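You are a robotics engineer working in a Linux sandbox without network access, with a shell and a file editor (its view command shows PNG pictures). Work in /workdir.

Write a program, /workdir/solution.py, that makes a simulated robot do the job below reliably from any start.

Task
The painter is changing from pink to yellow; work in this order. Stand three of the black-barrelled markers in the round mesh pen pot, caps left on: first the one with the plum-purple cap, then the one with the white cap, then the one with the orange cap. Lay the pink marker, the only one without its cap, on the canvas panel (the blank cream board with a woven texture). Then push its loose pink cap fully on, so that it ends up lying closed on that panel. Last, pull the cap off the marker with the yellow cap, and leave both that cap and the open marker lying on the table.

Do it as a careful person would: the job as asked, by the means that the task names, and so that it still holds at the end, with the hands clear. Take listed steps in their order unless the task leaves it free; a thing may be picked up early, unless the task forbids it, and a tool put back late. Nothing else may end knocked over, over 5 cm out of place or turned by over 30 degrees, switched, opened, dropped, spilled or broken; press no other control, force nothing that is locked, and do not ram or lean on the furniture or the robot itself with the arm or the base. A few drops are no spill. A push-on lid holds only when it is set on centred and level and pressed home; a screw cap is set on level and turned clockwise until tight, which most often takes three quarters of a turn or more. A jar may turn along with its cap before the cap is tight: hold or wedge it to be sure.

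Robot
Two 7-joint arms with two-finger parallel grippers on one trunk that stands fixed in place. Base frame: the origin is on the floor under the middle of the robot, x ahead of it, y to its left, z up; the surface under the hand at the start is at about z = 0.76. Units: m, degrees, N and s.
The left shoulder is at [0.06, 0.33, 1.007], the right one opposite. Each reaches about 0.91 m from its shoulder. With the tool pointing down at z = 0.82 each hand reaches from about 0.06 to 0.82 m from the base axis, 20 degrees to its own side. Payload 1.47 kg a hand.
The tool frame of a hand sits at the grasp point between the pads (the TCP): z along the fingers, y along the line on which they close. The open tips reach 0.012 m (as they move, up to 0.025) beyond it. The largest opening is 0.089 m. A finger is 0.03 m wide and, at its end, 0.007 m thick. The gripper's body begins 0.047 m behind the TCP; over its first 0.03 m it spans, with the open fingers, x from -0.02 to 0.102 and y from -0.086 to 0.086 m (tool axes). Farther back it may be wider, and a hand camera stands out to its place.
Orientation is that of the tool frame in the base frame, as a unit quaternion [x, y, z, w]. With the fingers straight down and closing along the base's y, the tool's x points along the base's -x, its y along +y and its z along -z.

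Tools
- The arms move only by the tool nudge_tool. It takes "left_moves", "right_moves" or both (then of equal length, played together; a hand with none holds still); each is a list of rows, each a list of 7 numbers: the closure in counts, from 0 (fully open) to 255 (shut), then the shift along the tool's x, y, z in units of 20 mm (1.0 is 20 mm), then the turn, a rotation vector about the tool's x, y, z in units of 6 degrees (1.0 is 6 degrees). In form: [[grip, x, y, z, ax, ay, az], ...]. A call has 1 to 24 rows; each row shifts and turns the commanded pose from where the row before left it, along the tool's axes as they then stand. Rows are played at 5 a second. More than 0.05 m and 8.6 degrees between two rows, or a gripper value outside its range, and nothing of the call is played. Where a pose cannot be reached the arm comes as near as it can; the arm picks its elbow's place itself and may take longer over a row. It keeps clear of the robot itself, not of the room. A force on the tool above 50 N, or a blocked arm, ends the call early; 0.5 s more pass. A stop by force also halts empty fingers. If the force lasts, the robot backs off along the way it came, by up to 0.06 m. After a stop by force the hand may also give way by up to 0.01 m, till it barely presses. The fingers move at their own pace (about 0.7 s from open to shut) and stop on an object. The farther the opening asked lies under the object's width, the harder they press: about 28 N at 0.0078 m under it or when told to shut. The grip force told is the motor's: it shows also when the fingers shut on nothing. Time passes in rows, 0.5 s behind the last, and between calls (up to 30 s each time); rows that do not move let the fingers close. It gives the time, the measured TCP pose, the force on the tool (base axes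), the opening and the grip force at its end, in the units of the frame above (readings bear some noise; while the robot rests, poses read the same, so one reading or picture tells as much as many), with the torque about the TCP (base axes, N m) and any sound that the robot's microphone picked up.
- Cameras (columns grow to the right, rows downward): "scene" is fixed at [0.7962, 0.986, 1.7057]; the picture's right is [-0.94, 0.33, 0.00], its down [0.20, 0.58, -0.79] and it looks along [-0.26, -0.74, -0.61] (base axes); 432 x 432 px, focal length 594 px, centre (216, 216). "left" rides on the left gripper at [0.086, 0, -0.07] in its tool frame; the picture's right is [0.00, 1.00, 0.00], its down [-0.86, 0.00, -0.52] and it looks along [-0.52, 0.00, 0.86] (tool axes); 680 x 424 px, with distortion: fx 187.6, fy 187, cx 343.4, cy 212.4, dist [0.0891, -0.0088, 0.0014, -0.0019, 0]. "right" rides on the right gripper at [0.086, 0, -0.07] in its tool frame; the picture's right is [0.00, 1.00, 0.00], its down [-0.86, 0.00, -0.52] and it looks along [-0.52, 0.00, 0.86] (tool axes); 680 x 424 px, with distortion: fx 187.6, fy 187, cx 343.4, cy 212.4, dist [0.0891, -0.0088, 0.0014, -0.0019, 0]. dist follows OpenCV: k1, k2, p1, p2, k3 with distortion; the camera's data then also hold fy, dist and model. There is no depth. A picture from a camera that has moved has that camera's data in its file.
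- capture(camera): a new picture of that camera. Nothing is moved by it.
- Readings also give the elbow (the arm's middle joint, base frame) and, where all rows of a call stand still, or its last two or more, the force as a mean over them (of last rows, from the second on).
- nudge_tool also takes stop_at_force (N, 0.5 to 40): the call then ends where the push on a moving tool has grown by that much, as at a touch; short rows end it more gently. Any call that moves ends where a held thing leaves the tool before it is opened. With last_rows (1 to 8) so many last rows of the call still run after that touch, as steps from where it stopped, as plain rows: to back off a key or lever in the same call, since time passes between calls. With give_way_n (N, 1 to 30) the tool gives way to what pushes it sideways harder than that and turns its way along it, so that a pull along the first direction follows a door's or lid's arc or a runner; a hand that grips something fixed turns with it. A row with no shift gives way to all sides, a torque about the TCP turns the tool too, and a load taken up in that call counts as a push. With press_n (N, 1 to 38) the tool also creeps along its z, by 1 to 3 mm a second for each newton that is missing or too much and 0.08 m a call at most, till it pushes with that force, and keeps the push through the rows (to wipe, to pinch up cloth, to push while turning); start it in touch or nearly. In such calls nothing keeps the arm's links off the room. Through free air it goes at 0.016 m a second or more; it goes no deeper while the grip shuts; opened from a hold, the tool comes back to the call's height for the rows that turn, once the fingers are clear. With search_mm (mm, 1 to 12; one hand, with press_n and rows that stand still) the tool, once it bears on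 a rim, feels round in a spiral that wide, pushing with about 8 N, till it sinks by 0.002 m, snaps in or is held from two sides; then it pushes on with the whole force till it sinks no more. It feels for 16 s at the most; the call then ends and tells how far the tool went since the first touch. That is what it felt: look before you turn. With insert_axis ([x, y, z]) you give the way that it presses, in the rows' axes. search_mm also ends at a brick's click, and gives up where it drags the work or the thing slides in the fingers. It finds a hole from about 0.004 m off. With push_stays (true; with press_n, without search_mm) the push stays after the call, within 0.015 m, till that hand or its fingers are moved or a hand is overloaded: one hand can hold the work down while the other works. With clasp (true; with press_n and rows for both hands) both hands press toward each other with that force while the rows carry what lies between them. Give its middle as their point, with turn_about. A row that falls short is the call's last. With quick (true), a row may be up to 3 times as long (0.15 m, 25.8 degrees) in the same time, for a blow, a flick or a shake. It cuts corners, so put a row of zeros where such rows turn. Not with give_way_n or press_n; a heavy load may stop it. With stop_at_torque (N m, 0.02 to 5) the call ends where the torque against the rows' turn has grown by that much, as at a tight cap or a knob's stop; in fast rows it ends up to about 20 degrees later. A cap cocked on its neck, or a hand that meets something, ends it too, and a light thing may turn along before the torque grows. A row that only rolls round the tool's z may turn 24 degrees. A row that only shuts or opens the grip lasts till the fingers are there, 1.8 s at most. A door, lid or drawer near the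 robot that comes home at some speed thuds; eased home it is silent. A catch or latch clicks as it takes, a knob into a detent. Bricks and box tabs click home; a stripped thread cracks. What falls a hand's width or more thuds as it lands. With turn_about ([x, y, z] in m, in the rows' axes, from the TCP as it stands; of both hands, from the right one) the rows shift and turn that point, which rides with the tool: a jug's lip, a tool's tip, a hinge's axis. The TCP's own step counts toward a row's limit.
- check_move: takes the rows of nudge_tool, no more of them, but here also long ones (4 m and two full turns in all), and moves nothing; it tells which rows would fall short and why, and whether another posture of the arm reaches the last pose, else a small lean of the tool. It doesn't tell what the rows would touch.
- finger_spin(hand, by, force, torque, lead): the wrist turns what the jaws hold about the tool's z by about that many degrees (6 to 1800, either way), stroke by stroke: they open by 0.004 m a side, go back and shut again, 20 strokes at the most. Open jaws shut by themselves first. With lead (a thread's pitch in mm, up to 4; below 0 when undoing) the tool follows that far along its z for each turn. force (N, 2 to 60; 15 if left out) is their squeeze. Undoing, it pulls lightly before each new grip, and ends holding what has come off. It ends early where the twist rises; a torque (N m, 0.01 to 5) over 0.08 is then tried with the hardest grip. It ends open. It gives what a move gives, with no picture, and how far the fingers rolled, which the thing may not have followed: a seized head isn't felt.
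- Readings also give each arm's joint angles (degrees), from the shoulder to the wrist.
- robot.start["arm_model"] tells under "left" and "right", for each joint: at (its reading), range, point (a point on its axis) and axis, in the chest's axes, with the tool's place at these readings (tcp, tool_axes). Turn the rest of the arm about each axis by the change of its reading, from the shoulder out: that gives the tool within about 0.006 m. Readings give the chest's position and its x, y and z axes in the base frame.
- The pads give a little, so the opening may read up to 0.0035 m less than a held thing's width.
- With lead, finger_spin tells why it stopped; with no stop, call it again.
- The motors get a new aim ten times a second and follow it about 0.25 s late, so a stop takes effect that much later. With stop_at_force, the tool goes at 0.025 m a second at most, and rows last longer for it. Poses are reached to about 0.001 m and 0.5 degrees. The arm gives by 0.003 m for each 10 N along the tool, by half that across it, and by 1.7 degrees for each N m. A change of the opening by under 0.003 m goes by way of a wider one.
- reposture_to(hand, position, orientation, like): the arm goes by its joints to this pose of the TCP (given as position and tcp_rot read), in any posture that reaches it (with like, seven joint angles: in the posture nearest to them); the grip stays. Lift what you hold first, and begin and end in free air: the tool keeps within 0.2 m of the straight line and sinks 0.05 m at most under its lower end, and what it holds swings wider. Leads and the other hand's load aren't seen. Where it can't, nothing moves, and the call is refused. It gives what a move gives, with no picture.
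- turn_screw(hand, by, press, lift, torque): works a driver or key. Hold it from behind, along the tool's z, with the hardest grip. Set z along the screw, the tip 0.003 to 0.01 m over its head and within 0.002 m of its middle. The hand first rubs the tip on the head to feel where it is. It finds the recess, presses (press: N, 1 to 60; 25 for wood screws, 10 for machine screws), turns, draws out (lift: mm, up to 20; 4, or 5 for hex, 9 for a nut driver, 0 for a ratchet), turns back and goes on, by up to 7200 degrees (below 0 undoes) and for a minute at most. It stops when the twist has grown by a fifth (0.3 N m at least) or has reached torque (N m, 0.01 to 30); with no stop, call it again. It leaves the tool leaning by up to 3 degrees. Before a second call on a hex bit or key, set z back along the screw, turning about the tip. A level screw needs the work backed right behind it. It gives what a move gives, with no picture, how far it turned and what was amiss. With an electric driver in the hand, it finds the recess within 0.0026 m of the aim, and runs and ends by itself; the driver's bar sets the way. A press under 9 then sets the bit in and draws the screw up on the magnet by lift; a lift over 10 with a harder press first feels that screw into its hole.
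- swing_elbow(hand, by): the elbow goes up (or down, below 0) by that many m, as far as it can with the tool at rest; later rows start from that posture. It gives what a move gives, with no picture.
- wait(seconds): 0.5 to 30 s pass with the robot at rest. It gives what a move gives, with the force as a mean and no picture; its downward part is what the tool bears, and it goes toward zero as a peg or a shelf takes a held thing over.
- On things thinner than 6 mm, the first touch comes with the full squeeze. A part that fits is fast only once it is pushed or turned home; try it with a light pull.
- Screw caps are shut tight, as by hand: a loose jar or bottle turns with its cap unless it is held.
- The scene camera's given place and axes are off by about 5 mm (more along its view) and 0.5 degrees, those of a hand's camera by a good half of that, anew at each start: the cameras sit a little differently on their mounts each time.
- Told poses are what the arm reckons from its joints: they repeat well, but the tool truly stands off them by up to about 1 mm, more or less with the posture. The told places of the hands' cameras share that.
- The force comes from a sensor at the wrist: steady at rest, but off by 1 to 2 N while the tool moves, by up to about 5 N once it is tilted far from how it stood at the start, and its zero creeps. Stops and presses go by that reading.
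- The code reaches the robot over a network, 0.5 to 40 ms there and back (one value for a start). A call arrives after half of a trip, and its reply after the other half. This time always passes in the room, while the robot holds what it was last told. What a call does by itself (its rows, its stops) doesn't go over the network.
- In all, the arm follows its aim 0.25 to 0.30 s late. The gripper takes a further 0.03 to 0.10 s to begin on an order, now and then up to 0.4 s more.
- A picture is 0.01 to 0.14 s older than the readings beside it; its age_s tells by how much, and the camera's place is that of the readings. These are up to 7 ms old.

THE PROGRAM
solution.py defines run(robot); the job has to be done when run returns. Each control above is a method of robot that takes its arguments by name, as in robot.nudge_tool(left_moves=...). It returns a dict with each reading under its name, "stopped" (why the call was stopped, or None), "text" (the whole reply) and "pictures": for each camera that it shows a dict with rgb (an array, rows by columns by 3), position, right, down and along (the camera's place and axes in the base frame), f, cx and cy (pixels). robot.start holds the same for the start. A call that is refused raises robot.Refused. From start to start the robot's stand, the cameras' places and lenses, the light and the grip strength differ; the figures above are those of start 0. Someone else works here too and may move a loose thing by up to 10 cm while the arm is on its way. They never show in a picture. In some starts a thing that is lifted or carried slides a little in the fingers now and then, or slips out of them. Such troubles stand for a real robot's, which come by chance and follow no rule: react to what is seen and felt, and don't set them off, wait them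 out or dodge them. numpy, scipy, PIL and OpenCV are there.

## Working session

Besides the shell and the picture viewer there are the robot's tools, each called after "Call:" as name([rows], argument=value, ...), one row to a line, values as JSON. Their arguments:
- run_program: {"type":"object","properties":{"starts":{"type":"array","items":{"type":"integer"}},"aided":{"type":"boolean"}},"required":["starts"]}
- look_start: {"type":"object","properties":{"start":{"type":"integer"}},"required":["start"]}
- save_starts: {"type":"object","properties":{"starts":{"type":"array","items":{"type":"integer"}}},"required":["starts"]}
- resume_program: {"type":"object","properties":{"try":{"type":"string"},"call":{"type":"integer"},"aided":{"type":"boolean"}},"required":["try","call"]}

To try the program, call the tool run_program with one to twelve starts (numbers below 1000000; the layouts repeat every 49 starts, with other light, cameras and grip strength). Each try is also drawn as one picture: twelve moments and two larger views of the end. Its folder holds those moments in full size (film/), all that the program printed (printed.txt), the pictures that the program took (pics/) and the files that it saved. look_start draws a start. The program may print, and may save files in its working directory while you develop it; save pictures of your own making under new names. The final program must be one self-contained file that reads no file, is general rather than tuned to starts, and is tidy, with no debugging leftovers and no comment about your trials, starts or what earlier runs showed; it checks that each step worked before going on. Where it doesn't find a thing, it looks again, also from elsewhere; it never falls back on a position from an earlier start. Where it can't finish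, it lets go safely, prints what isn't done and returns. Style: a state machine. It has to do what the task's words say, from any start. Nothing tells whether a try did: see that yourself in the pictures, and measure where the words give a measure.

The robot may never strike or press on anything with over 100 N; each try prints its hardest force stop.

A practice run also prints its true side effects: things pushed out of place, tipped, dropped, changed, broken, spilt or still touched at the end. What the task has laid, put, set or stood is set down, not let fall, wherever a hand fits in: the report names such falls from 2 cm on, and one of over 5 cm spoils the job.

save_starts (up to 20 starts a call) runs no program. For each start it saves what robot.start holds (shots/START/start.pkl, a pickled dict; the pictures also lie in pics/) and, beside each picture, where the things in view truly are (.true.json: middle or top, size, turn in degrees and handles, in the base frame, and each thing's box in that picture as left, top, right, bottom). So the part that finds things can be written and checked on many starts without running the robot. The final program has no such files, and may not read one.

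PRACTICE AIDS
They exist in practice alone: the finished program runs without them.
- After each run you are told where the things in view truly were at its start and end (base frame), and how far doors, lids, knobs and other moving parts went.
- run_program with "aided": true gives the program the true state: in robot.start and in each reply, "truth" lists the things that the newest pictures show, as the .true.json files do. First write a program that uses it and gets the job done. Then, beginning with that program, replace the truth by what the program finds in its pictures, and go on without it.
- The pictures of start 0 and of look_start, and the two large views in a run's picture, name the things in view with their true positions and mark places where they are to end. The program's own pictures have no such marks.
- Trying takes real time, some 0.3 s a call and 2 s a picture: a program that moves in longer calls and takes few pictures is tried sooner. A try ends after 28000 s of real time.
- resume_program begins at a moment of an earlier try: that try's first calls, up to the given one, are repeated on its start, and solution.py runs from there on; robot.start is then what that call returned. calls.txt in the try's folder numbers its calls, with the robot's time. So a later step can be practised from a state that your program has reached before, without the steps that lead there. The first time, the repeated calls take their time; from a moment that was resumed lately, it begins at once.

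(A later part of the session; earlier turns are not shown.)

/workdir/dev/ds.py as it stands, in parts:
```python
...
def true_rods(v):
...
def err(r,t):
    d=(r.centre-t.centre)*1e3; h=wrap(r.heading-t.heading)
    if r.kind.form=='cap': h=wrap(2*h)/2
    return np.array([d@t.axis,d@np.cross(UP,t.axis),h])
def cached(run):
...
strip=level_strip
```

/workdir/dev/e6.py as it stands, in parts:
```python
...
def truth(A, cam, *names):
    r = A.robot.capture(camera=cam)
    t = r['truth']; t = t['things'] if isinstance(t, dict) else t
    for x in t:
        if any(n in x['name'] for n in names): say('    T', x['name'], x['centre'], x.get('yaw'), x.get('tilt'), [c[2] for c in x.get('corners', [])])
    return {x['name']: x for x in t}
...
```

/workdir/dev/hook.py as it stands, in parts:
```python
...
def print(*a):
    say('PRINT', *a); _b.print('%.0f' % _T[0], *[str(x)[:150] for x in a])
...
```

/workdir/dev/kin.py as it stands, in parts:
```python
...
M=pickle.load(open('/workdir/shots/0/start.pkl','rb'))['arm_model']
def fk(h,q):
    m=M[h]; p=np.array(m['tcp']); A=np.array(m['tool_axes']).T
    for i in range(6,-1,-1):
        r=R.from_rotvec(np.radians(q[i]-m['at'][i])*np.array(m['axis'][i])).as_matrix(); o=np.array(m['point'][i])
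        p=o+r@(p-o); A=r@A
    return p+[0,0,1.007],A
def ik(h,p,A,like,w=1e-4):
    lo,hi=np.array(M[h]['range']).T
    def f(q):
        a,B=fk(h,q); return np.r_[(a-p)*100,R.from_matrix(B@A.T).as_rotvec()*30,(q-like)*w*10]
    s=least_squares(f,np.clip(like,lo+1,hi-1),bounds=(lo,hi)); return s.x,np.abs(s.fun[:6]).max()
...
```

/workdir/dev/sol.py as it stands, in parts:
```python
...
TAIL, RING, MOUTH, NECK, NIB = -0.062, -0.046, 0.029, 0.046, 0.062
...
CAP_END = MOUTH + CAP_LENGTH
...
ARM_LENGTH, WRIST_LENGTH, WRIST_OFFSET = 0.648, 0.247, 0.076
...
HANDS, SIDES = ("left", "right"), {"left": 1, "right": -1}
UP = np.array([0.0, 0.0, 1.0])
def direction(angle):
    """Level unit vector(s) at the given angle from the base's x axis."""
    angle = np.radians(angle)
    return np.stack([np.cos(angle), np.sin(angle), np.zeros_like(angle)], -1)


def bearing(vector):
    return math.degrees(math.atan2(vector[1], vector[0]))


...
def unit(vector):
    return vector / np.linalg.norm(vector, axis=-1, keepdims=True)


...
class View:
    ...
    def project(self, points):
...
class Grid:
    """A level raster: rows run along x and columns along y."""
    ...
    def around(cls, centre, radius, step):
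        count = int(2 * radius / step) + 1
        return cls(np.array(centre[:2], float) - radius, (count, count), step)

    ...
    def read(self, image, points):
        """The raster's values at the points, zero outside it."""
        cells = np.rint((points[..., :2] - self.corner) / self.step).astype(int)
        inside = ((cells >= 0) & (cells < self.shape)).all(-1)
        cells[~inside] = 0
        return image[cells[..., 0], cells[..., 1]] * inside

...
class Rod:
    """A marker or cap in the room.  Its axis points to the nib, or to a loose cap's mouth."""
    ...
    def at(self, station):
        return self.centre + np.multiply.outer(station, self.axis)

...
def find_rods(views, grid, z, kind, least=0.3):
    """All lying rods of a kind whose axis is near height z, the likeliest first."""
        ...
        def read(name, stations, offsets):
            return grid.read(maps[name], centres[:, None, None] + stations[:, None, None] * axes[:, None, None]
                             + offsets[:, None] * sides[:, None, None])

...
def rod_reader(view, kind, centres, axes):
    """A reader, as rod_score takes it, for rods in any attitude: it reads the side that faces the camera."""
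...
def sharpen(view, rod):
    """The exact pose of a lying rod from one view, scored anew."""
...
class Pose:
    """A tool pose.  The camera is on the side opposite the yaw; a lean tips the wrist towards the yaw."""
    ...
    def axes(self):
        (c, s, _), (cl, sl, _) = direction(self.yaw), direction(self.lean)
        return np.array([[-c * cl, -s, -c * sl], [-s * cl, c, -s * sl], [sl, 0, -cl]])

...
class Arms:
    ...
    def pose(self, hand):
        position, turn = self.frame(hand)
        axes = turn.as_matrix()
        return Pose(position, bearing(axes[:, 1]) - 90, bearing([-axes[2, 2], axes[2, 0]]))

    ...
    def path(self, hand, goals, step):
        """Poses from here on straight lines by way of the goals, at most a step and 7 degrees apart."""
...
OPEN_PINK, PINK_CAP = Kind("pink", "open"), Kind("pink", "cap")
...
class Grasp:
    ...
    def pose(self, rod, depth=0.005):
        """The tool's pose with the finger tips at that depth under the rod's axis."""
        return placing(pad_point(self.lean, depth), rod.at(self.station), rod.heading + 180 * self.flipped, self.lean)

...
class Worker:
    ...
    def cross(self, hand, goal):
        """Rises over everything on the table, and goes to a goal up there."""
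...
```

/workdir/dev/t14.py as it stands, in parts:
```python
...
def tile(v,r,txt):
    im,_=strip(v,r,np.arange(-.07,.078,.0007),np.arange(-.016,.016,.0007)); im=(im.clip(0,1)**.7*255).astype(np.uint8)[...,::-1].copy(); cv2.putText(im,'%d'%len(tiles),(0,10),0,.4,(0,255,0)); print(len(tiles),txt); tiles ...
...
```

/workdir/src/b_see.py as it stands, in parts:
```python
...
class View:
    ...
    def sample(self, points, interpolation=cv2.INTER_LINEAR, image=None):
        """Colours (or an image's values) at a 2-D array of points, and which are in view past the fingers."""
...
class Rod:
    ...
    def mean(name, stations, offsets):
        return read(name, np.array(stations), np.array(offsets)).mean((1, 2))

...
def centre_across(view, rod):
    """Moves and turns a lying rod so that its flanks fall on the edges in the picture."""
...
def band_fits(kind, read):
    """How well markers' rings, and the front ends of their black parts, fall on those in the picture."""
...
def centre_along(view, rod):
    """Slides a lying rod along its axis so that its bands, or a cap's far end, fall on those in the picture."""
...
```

```bash
cd /workdir/dev; cat > /tmp/k2.py <<'EOF'
import sys; sys.path.insert(0,'/workdir/dev')
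from kin import *
from sol import Pose,bearing,SIDES,WRIST_LENGTH
for h in M: print(h,M[h]['range'])
def nominal(h,pose):
    s=SIDES[h]; sh=np.array([.06,.33*s,1.007]); b=bearing(pose.position-sh)
    like=np.array([-s*b,20,0,100,0,70,s*((pose.yaw-b)%360-180)])
    w=pose.position-WRIST_LENGTH*pose.axes[:,2]-sh
    q,e=ik(h,pose.position,pose.axes,like)
    return q.round(),round(e,2),np.linalg.norm(w[:2]).round(3),w[2].round(3)
for z in (.79,.83,.94,1.0):
    print(z,nominal('left',Pose(np.array([.466,.37,z]),151,45)))
for x in (.5,.54,.58):
    print(x,nominal('left',Pose(np.array([x,.37,.94]),151,45)))
print(nominal('left',Pose(np.array([.38,.46,1.01]),180,0)))
print(nominal('left',Pose(np.array([.38,.2,.94]),-90,-15)))
print(nominal('right',Pose(np.array([.36,-.4,.94]),90,-15)))
print(nominal('left',Pose(np.array([.36,-.3,.94]),-90,-15)))
EOF
python3 /tmp/k2.py; cat > t18.py <<'EOF'
from ds import *
run=sys.argv[1]; ns=[int(x) for x in sys.argv[2:]]; tiles=[]
for v in cached(run):
    if v.n not in ns: continue
    m=v.truth['pink paint marker']; t=Rod(OPEN_PINK,np.array(m['centre']),direction(90.3))
    r=sharpen(v,t); read=rod_reader(v,t.kind,r.centre[None],r.axis[None])
    st=np.arange(-.062,.064,.004)
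    print(v.n,err(r,t),r.score,read('seen',st,np.array([0.]))[0,:,0].astype(int), [ (err(x,t),round(x.score,2)) for x in find_rods([v],Grid.around(t.centre,.19,.001),.767,OPEN_PINK,.1)[:3]])
    im=(v.rgb.clip(0,1)**.8*255).astype(np.uint8)[...,::-1].copy()
    for q in (TAIL,RING,NECK,NIB):
        u=v.project(t.at(q)); cv2.circle(im,(int(u[0])+15,int(u[1])),2,(0,255,0),-1)
    tiles.append(im[:,170:510])
cv2.imwrite('/tmp/m.png',np.hstack(tiles))
EOF
python3 t18.py 012_start5 205 210 230
```

```text
left [[-175.0, 175.0], [-116.0, 118.0], [-175.0, 175.0], [-3.0, 181.0], [-175.0, 175.0], [-95.0, 178.0], [-175.0, 175.0]]
right [[-175.0, 175.0], [-116.0, 118.0], [-175.0, 175.0], [-3.0, 181.0], [-175.0, 175.0], [-95.0, 178.0], [-175.0, 175.0]]
0.79 (array([  -6.,    5.,   -8.,  152.,  112.,   32., -149.]), np.float64(0.0), np.float64(0.282), np.float64(-0.042))
0.83 (array([ -11.,   -4.,   -2.,  154.,  103.,   29., -137.]), np.float64(0.0), np.float64(0.282), np.float64(-0.002))
0.94 (array([  5., -26., -17., 158.,  62.,  24., -95.]), np.float64(0.0), np.float64(0.282), np.float64(0.108))
1.0 (array([  7., -35., -21., 156.,  39.,  28., -73.]), np.float64(0.0), np.float64(0.282), np.float64(0.168))
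0.5 (array([ -1., -18., -11., 151.,  69.,  26., -99.]), np.float64(0.0), np.float64(0.313), np.float64(0.108))
0.54 (array([  -3.,  -10.,   -7.,  143.,   72.,   27., -101.]), np.float64(0.0), np.float64(0.35), np.float64(0.108))
0.58 (array([  -6.,   -2.,   -3.,  135.,   73.,   27., -100.]), np.float64(0.0), np.float64(0.388), np.float64(0.108))
(array([-22., -26.,   0., 135.,   0.,  71., -22.]), np.float64(0.0), np.float64(0.345), np.float64(0.25))
(array([ 22., -26.,  -8., 148.,  14.,  54.,  98.]), np.float64(0.0), np.float64(0.327), np.float64(0.172))
(array([-14., -26.,  -8., 146.,  12.,  66.,  64.]), np.float64(0.0), np.float64(0.329), np.float64(0.172))
(array([ 61.,  37.,   3.,  73.,   6.,  56., 150.]), np.float64(0.0), np.float64(0.641), np.float64(0.172))
205 [-8.5  -0.12  0.  ] 0.0 [1 1 1 1 1 1 1 1 1 1 1 1 1 1 1 1 1 1 1 1 1 1 1 1 1 1 1 1 1 1 1 1] [(array([ 4.  , -0.02, -0.3 ]), 0.99)]
210 [-8.25 -0.22  0.  ] 0.0 [1 1 1 1 1 1 1 1 1 1 1 1 1 1 1 1 1 1 1 1 1 1 1 1 1 1 1 1 1 1 1 1] [(array([ 4.  , -0.02, -0.3 ]), 0.99)]
230 [-8.25 -0.03  0.  ] 0.0 [1 1 1 1 1 1 1 1 1 1 1 1 1 1 1 1 1 1 1 1 1 1 1 1 1 1 1 1 1 1 1 1] [(array([ 4.  , -0.02, -0.3 ]), 1.0)]
```

View /tmp/m.png

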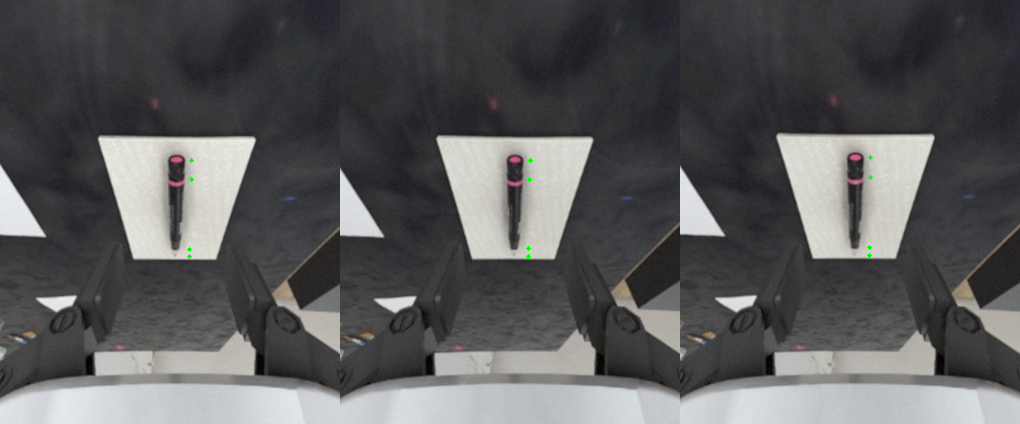

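```bash
cd /workdir/dev; cat > t19.py <<'EOF'
from ds import *
run=sys.argv[1]; ns=[int(x) for x in sys.argv[2:]]
for v in cached(run):
    if v.n not in ns: continue
    m=v.truth['pink paint marker']; t=Rod(OPEN_PINK,np.array(m['centre']),direction(90.3))
    sh=np.arange(-.024,.012,.001); c=t.at(sh); read=rod_reader(v,t.kind,c,np.tile(t.axis,(len(c),1)))
    a,b=band_fits(t.kind,read); print((sh*1e3).round().astype(int)); print(a); print(b)
    r=t
    for i in range(3): r=centre_along(v,centre_across(v,r)); print(err(r,t))
    r=Rod(OPEN_PINK,t.at(.004),t.axis)
    for i in range(3): r=centre_along(v,centre_across(v,r)); print(err(r,t))
EOF
python3 t19.py 012_start5 205 230
```

```text
[-24 -23 -22 -21 -20 -19 -18 -17 -16 -15 -14 -13 -12 -11 -10  -9  -8  -7  -6  -5  -4  -3  -2  -1   0   1   2   3   4   5   6   7   8   9  10  11]
[-0.81 -0.52 -0.06  0.45  0.64  0.28 -0.27 -0.66 -0.95 -0.67 -0.33 -0.03 -0.   -0.   -0.   -0.   -0.03 -0.31 -0.64 -0.92 -0.68 -0.27  0.36  0.73  0.48 -0.11 -0.59 -0.93 -0.73 -0.4  -0.07 -0.   -0.
 -0.   -0.   -0.  ]
[ 0.    0.    0.    0.    0.01  0.01  0.01 -0.   -0.01 -0.02 -0.02  0.    0.06  0.22  0.49  0.72  0.71  0.43  0.16  0.02  0.   -0.   -0.02 -0.04 -0.05 -0.04 -0.01  0.01  0.01  0.01  0.01  0.   -0.08
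 -0.3  -0.61 -0.79]
[-8.5  -0.12  0.11]
[-8.5  -0.12  0.  ]
[-8.5  -0.12  0.  ]
[-1.  -0.2  0. ]
[-8.5  -0.12  0.11]
[-8.5  -0.12  0.11]
[-24 -23 -22 -21 -20 -19 -18 -17 -16 -15 -14 -13 -12 -11 -10  -9  -8  -7  -6  -5  -4  -3  -2  -1   0   1   2   3   4   5   6   7   8   9  10  11]
[-0.84 -0.6  -0.2   0.35  0.72  0.42 -0.13 -0.58 -0.92 -0.75 -0.41 -0.08 -0.   -0.   -0.   -0.   -0.01 -0.28 -0.61 -0.92 -0.71 -0.32  0.32  0.7   0.5  -0.06 -0.56 -0.89 -0.76 -0.43 -0.1  -0.   -0.
 -0.   -0.   -0.  ]
[ 0.    0.    0.    0.    0.    0.    0.   -0.01 -0.01 -0.   -0.    0.    0.02  0.14  0.38  0.65  0.76  0.55  0.25  0.06  0.    0.   -0.   -0.02 -0.04 -0.05 -0.03  0.    0.01  0.01  0.01  0.   -0.05
 -0.23 -0.52 -0.75]
[-8.25 -0.03  0.23]
[-8.25 -0.03  0.  ]
[-8.25 -0.03  0.  ]
[-0.75 -0.2   0.  ]
[-8.25 -0.03  0.23]
[-8.25 -0.03  0.11]
```

```bash
cd /workdir/dev; cat > t20.py <<'EOF'
from ds import *
tiles=[]
for run,n,hd in (('012_start5',205,90.3),('012_start5',207,90.3),('012_start5',183,70.),('012_start5',172,90.3)):
  for v in cached(run):
    if v.n!=n: continue
    m=v.truth['pink paint marker']; t=Rod(OPEN_PINK,np.array(m['centre']),direction(hd))
    st=np.arange(-.075,.075,.00015); off=np.arange(-.012,.012,.00015)
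    side=unit(np.cross(v.position-t.centre,t.axis)); facing=np.cross(t.axis,side)
    im,seen=v.sample(t.at(st)[None]+off[:,None,None]*side+facing*.006,cv2.INTER_CUBIC)
    im=(im.clip(0,1)**.7*255).astype(np.uint8)[...,::-1].copy()
    for q in (TAIL,RING,MOUTH,NECK,NIB): x=int((q+.075)/.00015); cv2.line(im,(x,0),(x,15),(0,255,0))
    tiles.append(im)
cv2.imwrite('/tmp/m.png',np.vstack(tiles))
EOF
python3 t20.py
```

```text
(no output)
```

View /tmp/m.png

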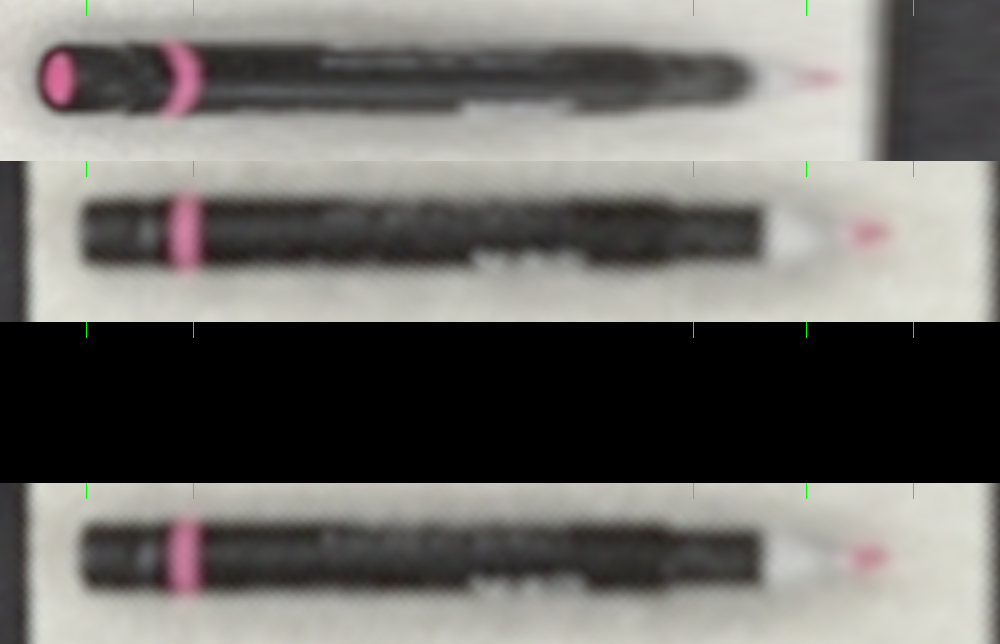

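```bash
cd /workdir/dev; cat > t21.py <<'EOF'
from ds import *
rows={}
for run in sys.argv[1:]:
  for v in cached(run):
    for k,t in true_rods(v).items():
        if k.form=='cap' or t.centre[2]>.775: continue
        im,seen=strip(v,t,np.arange(-.07,.078,.002),np.arange(-.014,.014,.002)); d=v.position-t.centre
        if seen.mean()<.99 or np.linalg.norm(d)>.3: continue
        r=centre_across(v,centre_across(v,t)); read=rod_reader(v,k,r.centre[None],r.axis[None])
        st=np.arange(-.06,.065,.00025); o=np.array([-.001,0,.001])
        ring=read('ring',st,o)[0].mean(1)*(np.abs(st-RING)<.007)
        if ring.max()<.5: continue
        rc=(ring*st).sum()/ring.sum()
        if k.form=='open':
            b=np.convolve(read('black',st,o)[0].mean(1),np.ones(5)/5,'same'); g=-np.gradient(b)*((st>.03)&(st<.05))
        else:
            b=np.convolve(read('ring',st,o)[0].mean(1),np.ones(5)/5,'same'); g=np.gradient(b)*((st>.018)&(st<.04))
        g=g.clip(0)**2
        rows.setdefault(k,[]).append([np.degrees(np.arctan2(d@t.axis,d[2])),rc*1e3,((g*st).sum()/g.sum()-rc)*1e3])
for k,r in rows.items():
    r=np.array(r); print(k,len(r))
    for a,b in ((-90,-20),(-20,-7),(-7,7),(7,20),(20,90)):
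        s=r[(r[:,0]>a)&(r[:,0]<b)]
        if len(s): print('   ',a,b,len(s),np.median(s,0),s.std(0)[1:])
EOF
python3 t21.py 012_start5 012_start6 012_start7 012_start8 011_start1 011_start3
```

```text
capped plum marker 59
    -90 -20 13 [-32.2  -45.82  70.92] [1.38 0.63]
    -20 -7 8 [-12.72 -46.57  71.11] [1.68 0.89]
    -7 7 10 [ -0.38 -45.46  71.81] [1.38 0.47]
    7 20 22 [ 16.81 -45.21  72.64] [1.3  0.58]
    20 90 6 [ 23.82 -45.93  71.49] [1.22 0.92]
capped white marker 52
    -90 -20 8 [-29.53 -46.15  72.84] [1.29 0.59]
    -20 -7 9 [-11.4  -47.78  72.56] [1.81 0.36]
    -7 7 7 [ -1.15 -46.79  73.16] [0.91 0.4 ]
    7 20 20 [ 17.13 -46.82  73.6 ] [1.77 0.52]
    20 90 8 [ 24.9  -46.62  72.77] [0.94 0.65]
capped orange marker 26
    -90 -20 2 [-35.55 -46.9   72.42] [0.38 0.24]
    -20 -7 5 [-17.77 -46.71  72.56] [1.22 0.14]
    -7 7 5 [  2.35 -45.77  72.59] [0.52 0.2 ]
    7 20 13 [ 15.49 -45.83  72.27] [1.08 0.44]
    20 90 1 [ 26.36 -44.1   71.37] [0. 0.]
open pink marker 93
    -90 -20 44 [-48.43 -46.85  84.58] [1.11 0.96]
    -20 -7 4 [-14.94 -46.58  87.18] [0.16 0.06]
    -7 7 28 [ -0.83 -47.21  86.71] [1.15 0.31]
    7 20 1 [ 17.63 -48.51  88.01] [0. 0.]
    20 90 16 [ 41.73 -47.68  88.37] [1.61 0.95]
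capped yellow marker 28
    -90 -20 9 [-46.69 -46.06  71.81] [1.19 0.95]
    -20 -7 7 [-16.99 -46.5   73.09] [0.61 0.3 ]
    -7 7 5 [  4.57 -45.55  72.71] [0.72 0.53]
    7 20 3 [  8.57 -46.42  72.54] [0.28 0.28]
    20 90 4 [ 35.36 -45.66  72.31] [1.11 0.39]
capped pink marker 11
    -7 7 11 [  1.81 -44.25  72.58] [1.84 0.68]
open yellow marker 22
    -90 -20 1 [-23.17 -46.72  86.52] [0. 0.]
    -20 -7 2 [ -9.35 -46.99  87.31] [0.55 0.14]
    -7 7 13 [ -0.14 -46.33    nan] [1.08  nan]
    7 20 3 [ 14.4  -46.8   87.48] [0.33 0.27]
    20 90 3 [ 24.02 -46.98  87.83] [0.14 0.07]/workdir/dev/t21.py:19: RuntimeWarning: invalid value encountered in scalar divide
  rows.setdefault(k,[]).append([np.degrees(np.arctan2(d@t.axis,d[2])),rc*1e3,((g*st).sum()/g.sum()-rc)*1e3])
```

```bash
cd /workdir/dev; python3 - <<'EOF'
from ds import *
V=cached('012_start6')
for v in (V[12],V[-3]):
  for n,t in v.truth.items():
    if 'marker' in n and any(p in n for p in('pink','plum','yellow','orange')): print(n,t)
EOF
cat > t20.py <<'EOF'
from ds import *
tiles=[]
for run in ('012_start6','012_start7'):
  seenk=set()
  for v in cached(run):
    for k,t in true_rods(v).items():
        if k.form=='cap' or t.centre[2]>.775 or k in seenk: continue
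        im,seen=strip(v,t,np.arange(-.07,.078,.002),np.arange(-.014,.014,.002)); d=v.position-t.centre
        if seen.mean()<.99 or np.linalg.norm(d)>.3 or abs(np.degrees(np.arctan2(d@t.axis,d[2])))>8: continue
        seenk.add(k); t=centre_across(v,t)
        st=np.arange(-.075,.078,.00015); off=np.arange(-.01,.01,.00015)
        side=unit(np.cross(v.position-t.centre,t.axis)); facing=np.cross(t.axis,side)
        im,seen=v.sample(t.at(st)[None]+off[:,None,None]*side+facing*.006,cv2.INTER_CUBIC)
        im=(im.clip(0,1)**.7*255).astype(np.uint8)[...,::-1].copy()
        for q in (TAIL,RING,MOUTH,NECK,NIB,CAP_END): x=int((q+.075)/.00015); cv2.line(im,(x,0),(x,25),(0,255,0))
        tiles.append(im)
cv2.imwrite('/tmp/m.png',np.vstack(tiles[:8]))
EOF
python3 t20.py
```

```text
plum paint marker {'name': 'plum paint marker', 'centre': [0.594, 0.163, 0.767], 'size': [0.012, 0.012, 0.124], 'yaw': -125.0, 'tilt': 89, 'foot_top_z': [0.76, 0.774]}
orange paint marker {'name': 'orange paint marker', 'centre': [0.698, -0.094, 0.767], 'size': [0.012, 0.012, 0.124], 'yaw': -123.0, 'tilt': 89, 'foot_top_z': [0.76, 0.774]}
pink paint marker {'name': 'pink paint marker', 'centre': [0.656, 0.011, 0.766], 'size': [0.012, 0.012, 0.124], 'yaw': -110.0, 'tilt': 90, 'foot_top_z': [0.76, 0.773]}
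yellow paint marker {'name': 'yellow paint marker', 'centre': [0.693, -0.044, 0.767], 'size': [0.012, 0.012, 0.124], 'yaw': -123.0, 'tilt': 89, 'foot_top_z': [0.76, 0.774]}
plum marker cap {'name': 'plum marker cap', 'centre': [0.613, 0.207, 0.769], 'size': [0.015, 0.014, 0.04], 'yaw': -126.0, 'tilt': 89, 'foot_top_z': [0.761, 0.777]}
pink marker cap {'name': 'pink marker cap', 'centre': [0.628, 0.061, 0.768], 'size': [0.015, 0.014, 0.04], 'yaw': 147.0, 'tilt': 90, 'foot_top_z': [0.76, 0.776]}
yellow marker cap {'name': 'yellow marker cap', 'centre': [0.72, -0.004, 0.767], 'size': [0.014, 0.015, 0.04], 'yaw': -123.0, 'tilt': 89, 'foot_top_z': [0.76, 0.774]}
orange marker cap {'name': 'orange marker cap', 'centre': [0.724, -0.053, 0.767], 'size': [0.014, 0.015, 0.04], 'yaw': -123.0, 'tilt': 89, 'foot_top_z': [0.76, 0.774]}
plum paint marker {'name': 'plum paint marker', 'centre': [0.423, -0.062, 0.823], 'size': [0.012, 0.012, 0.124], 'yaw': 18.0, 'tilt': 23, 'foot_top_z': [0.763, 0.884]}
orange paint marker {'name': 'orange paint marker', 'centre': [0.411, -0.053, 0.824], 'size': [0.012, 0.012, 0.124], 'yaw': 82.0, 'tilt': 22, 'foot_top_z': [0.764, 0.884]}
pink paint marker {'name': 'pink paint marker', 'centre': [0.381, 0.196, 0.771], 'size': [0.012, 0.012, 0.124], 'yaw': -14.0, 'tilt': 89, 'foot_top_z': [0.764, 0.778]}
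yellow paint marker {'name': 'yellow paint marker', 'centre': [0.403, -0.363, 0.766], 'size': [0.012, 0.012, 0.124], 'yaw': -106.0, 'tilt': 90, 'foot_top_z': [0.76, 0.772]}
pink marker cap {'name': 'pink marker cap', 'centre': [0.382, 0.244, 0.772], 'size': [0.015, 0.014, 0.04], 'yaw': -93.0, 'tilt': 89, 'foot_top_z': [0.764, 0.78]}
orange marker cap {'name': 'orange marker cap', 'centre': [0.405, -0.07, 0.869], 'size': [0.014, 0.015, 0.04], 'yaw': 82.0, 'tilt': 22, 'foot_top_z': [0.847, 0.89]}
plum marker cap {'name': 'plum marker cap', 'centre': [0.415, -0.079, 0.868], 'size': [0.015, 0.014, 0.04], 'yaw': 18.0, 'tilt': 23, 'foot_top_z': [0.846, 0.89]}
yellow marker cap {'name': 'yellow marker cap', 'centre': [0.429, -0.266, 0.767], 'size': [0.014, 0.015, 0.04], 'yaw': -17.0, 'tilt': 90, 'foot_top_z': [0.76, 0.774]}
```

View /tmp/m.png

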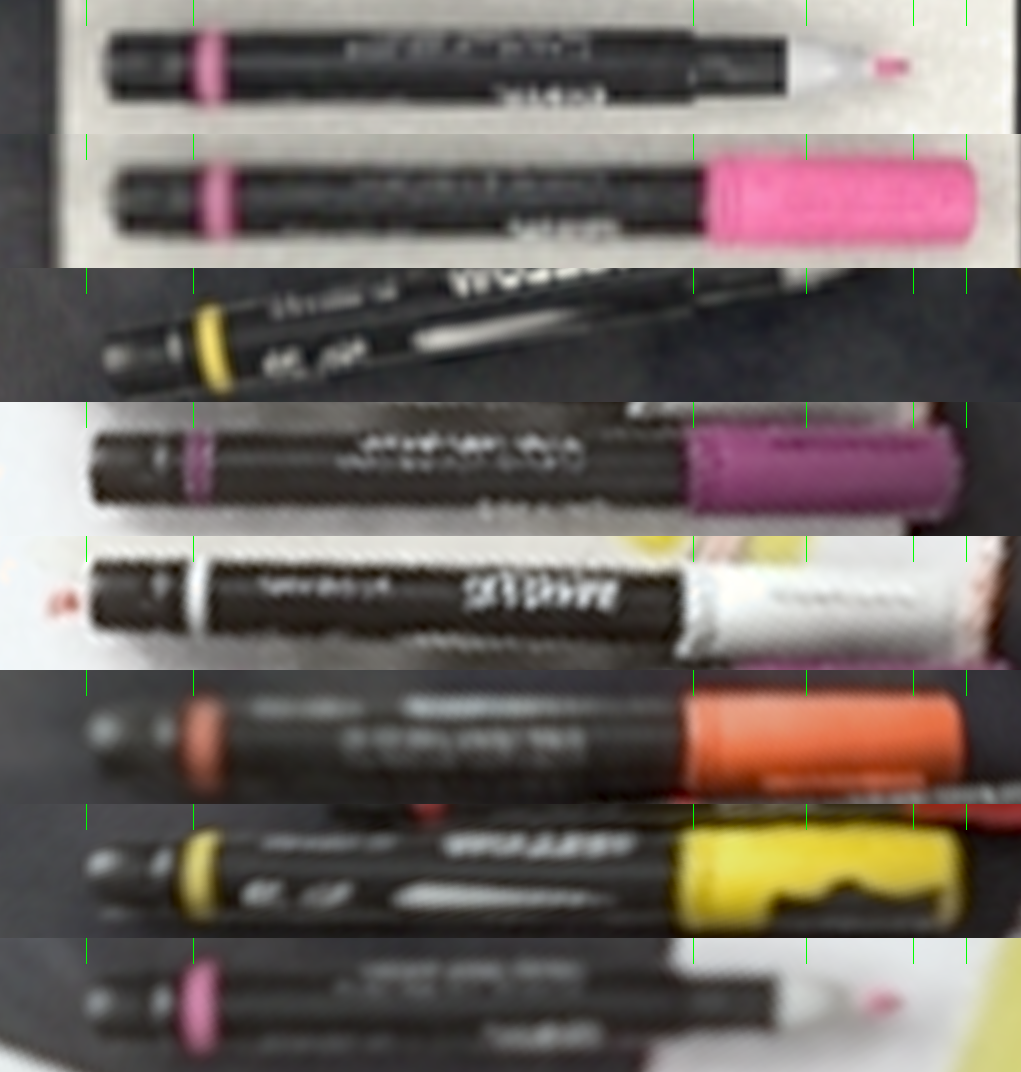

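```bash
cd /workdir/dev; cat > /tmp/k3.py <<'EOF'
import sys; sys.path.insert(0,'/workdir/dev')
from kin import *
from sol import Pose,bearing,SIDES,WRIST_LENGTH,direction,UP
h='left'; q=np.array([74.9,-52.1,-82.5,154.5,78.3,-18.6,-134.3])
def nominal(pose):
    s=SIDES[h]; sh=np.array([.06,.33*s,1.007]); b=bearing(pose.position-sh)
    like=np.array([-s*b,20,0,100,0,70,s*((pose.yaw-b)%360-180)])
    return ik(h,pose.position,pose.axes,like)[0]
for z in np.arange(.83,.941,.01): q=ik(h,np.array([.467,.371,z]),Pose(None,151,45).axes,q)[0]
print(q)
p=fk(h,q)[0]
for goal in (Pose(p,151,45),Pose(p+[.1,0,.05],151,45),Pose(p+[.15,0,.08],151,0),Pose(p+[.1,0,.15],151,0),Pose(p+[0,0,.06],151,0)):
    n=nominal(goal); P=np.array([fk(h,q+t*(n-q))[0] for t in np.linspace(0,1,21)]); L=np.linspace(p,goal.position,21)
    print(n.round(),np.linalg.norm(P-L,axis=1).max().round(3),(p[2]-P[:,2].min()).round(3))
EOF
python3 /tmp/k3.py; cd ../runs; grep -h reposture 012_start*/log.txt | cut -c1-170 | awk '{print}' | head -60; grep -c reposture 012_start*/log.txt; grep -h ">>" 012_start[567]/log.txt | cut -c14-150 | head -20
```

```text
[  76.16  -64.36  -65.01  140.82  111.82  -40.94 -161.52]
[  4. -26. -17. 158.  62.  24. -95.] 0.143 0.0
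[ -2. -10.  -9. 137.  60.  30. -87.] 0.191 0.0
[ -4.  16.  -0.  88.  -0.  76. -33.] 0.361 0.0
[ -5.   6.  -0.  89.  -0.  84. -34.] 0.35 0.0
[ -6. -13.  -0. 125.  -0.  68. -35.] 0.297 0.0
   4.5    reposture right [[379.6, -460.2, 1009.6] y-56 l-0] [26, -35, -38, 134, -21, 75, -126] [-13, -26, -8, 135, -4, 71, -143] 0.0007
  16.3    reposture left [[580.2, 149.2, 940.0] y-169 l-0] [61, 24, -49, 99, 19, 66, 17] [22, 17, -3, 100, 1, 64, 29] 0.0007
 146.5    reposture left [[486.1, 311.9, 938.9] y-210 l45] [40, -29, -39, 160, 46, 6, -76] [30, -26, -28, 157, 60, 10, -86] 0.0011
 165.3    reposture left [[472.5, -126.3, 1025.5] y-110 l-33] [-10, 30, 60, 93, 5, 57, 112] [20, 19, 22, 91, 28, 62, 98] 0.0010
 192.7    reposture left [[680.3, 154.3, 938.7] y68 l45] [-18, 56, 39, 55, 12, 86, -104] [-18, 56, 39, 55, 12, 86, -104] 0.0002
 206.8    reposture left [[678.4, 153.9, 939.4] y70 l45] [-19, 54, 40, 60, 13, 83, -103] [-18, 53, 36, 60, 16, 84, -105] 0.0004
 280.0    reposture right [[471.1, -345.1, 939.6] y60 l45] [-99, -48, 98, 110, 6, 84, 111] [25, 15, -11, 108, -28, 91, 142] 0.0008
   4.7    reposture right [[379.2, -460.4, 1009.7] y-56 l0] [26, -35, -39, 134, -22, 76, -126] [-13, -26, -8, 134, -4, 72, -144] 0.0007
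   9.2    reposture left [[580.2, 149.8, 940.0] y11 l0] [64, 26, -53, 99, 22, 67, -165] [17, 17, 2, 100, -1, 63, -150] 0.0005
 146.4    reposture left [[417.4, 384.3, 940.2] y-225 l45] [27, -47, -56, 161, 8, 32, -76] [-21, -27, -8, 157, 54, 50, -110] 0.0011
 165.8    reposture left [[431.7, -76.3, 1029.7] y-100 l-33] [-66, -31, 87, 108, 66, 77, 84] [13, 2, 25, 112, 35, 54, 100] 0.0010
 418.1    reposture left [[380.3, 293.1, 939.4] y-90 l-13] [-54, -40, 45, 146, 41, 74, 58] [-14, -28, 11, 148, 21, 62, 76] 0.0005
 449.0    reposture left [[380.1, 129.6, 946.7] y-90 l10] [-10, -17, 43, 132, 3, 65, 120] [37, -12, -1, 132, -9, 66, 130] 0.0008
 544.8    reposture right [[422.7, -290.6, 945.7] y74 l10] [-33, -21, 41, 136, 4, 64, 110] [13, -15, -2, 136, -10, 64, 122] 0.0006
   2.6    reposture right [[409.2, -216.4, 1091.7] y-0 l-0] [79, -34, -44, 116, -23, 89, -139] [48, -24, -24, 118, -10, 84, -153] 0.0007
   6.6    reposture right [[379.2, -460.2, 1010.4] y-52 l0] [24, -34, -37, 134, -20, 75, -131] [-5, -27, -14, 134, -7, 72, -144] 0.0005
  14.8    reposture left [[579.7, 150.0, 940.9] y-259 l0] [54, 21, -41, 100, 15, 64, -70] [14, 16, 5, 100, -2, 63, -58] 0.0006
 157.6    reposture left [[409.1, 373.6, 940.5] y-240 l45] [35, -48, -64, 154, 3, 44, -84] [-17, -21, -14, 150, 47, 61, -118] 0.0011
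 175.0 REFUSED reposture_to it found no way there; nothing moved
 196.8    reposture left [[453.9, -72.9, 952.8] y-130 l-32] [-115, -25, 142, 96, 47, 78, 62] [23, 21, 13, 97, 29, 69, 73] 0.0012
 252.7    reposture left [[377.5, 459.6, 1010.7] y-51 l0] [24, -34, -37, 134, -20, 76, 126] [-22, -26, 0, 135, 0, 71, 107] 0.0010
 297.9    reposture left [[369.6, -305.7, 941.5] y-240 l45] [24, 37, 45, 100, -78, 19, 60] [102, 35, -39, 101, 62, 10, -41] 0.0007
 317.6    reposture left [[405.9, -106.6, 1026.2] y-130 l-34] [92, 30, -71, 92, 60, 92, 65] [23, 14, 18, 96, 30, 73, 81] 0.0007
 513.1    reposture left [[380.6, 76.8, 945.7] y-89 l10] [-12, -8, 52, 125, -1, 66, 131] [39, -5, 3, 125, -8, 67, 136] 0.0006
 612.8    reposture right [[362.1, -327.3, 946.7] y89 l10] [-34, -40, 36, 150, 14, 64, 81] [6, -32, 2, 150, -10, 64, 103] 0.0010
   4.6    reposture right [[378.9, -460.5, 1009.1] y-55 l-0] [27, -35, -40, 134, -22, 76, -126] [-12, -26, -8, 135, -4, 71, -144] 0.0005
   9.1    reposture left [[579.7, 149.8, 940.3] y11 l0] [60, 23, -48, 100, 18, 66, -162] [17, 17, 2, 100, -1, 63, -149] 0.0008
 110.5    reposture left [[641.9, 161.8, 940.5] y66 l0] [48, 35, -44, 83, 25, 72, -112] [13, 28, 4, 84, -2, 69, -97] 0.0007
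 168.6 REFUSED reposture_to it found no way there; nothing moved
 176.1 REFUSED reposture_to it found no way there; nothing moved
 191.3 REFUSED reposture_to it found no way there; nothing moved
 196.4 REFUSED reposture_to it found no way there; nothing moved
 199.5 REFUSED reposture_to it found no way there; nothing moved
 206.2 REFUSED reposture_to it found no way there; nothing moved
 225.2    reposture left [[417.3, 6.1, 975.9] y-210 l10] [-5, -7, 47, 123, 4, 52, 10] [42, -5, 1, 123, -3, 52, 15] 0.0005
 232.6    reposture left [[446.3, 371.2, 939.6] y-210 l45] [33, -47, -58, 166, -11, 13, -45] [0, -30, -14, 161, 61, 27, -95] 0.0005
 249.9 REFUSED reposture_to it found no way there; nothing moved
 270.4    reposture left [[478.4, -14.1, 950.6] y-90 l-33] [-88, -11, 116, 120, 53, 51, 86] [8, 5, 24, 122, 40, 42, 94] 0.0010
 282.8    reposture left [[680.8, 207.2, 939.8] y66 l45] [-22, 62, 47, 48, 3, 94, -104] [-21, 60, 43, 48, 7, 94, -106] 0.0005
 297.1    reposture left [[676.6, 205.7, 939.6] y69 l45] [-25, 56, 43, 58, 9, 87, -105] [-20, 53, 33, 58, 17, 89, -109] 0.0007
 525.9    reposture left [[427.1, 293.7, 938.8] y-91 l-13] [-51, -24, 45, 138, 33, 66, 65] [-23, -18, 20, 140, 23, 61, 73] 0.0010
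 557.5    reposture left [[427.2, 129.1, 946.4] y-91 l10] [-16, -7, 48, 125, -4, 65, 122] [32, -5, 1, 125, -9, 65, 126] 0.0010
 657.2    reposture right [[395.6, -188.7, 946.6] y-256 l10] [-13, -22, 38, 138, 4, 61, 96] [34, -17, -5, 138, -13, 62, 111] 0.0009
012_start5/log.txt:7
012_start6/log.txt:7
012_start7/log.txt:11
012_start8/log.txt:18
>> 201 heard: snap
>> 245 heard: pop
>> 78 left hand out of reach, approached as far as the arm can: row 1
>> 222 heard: snap
>> 267 heard: pop
```

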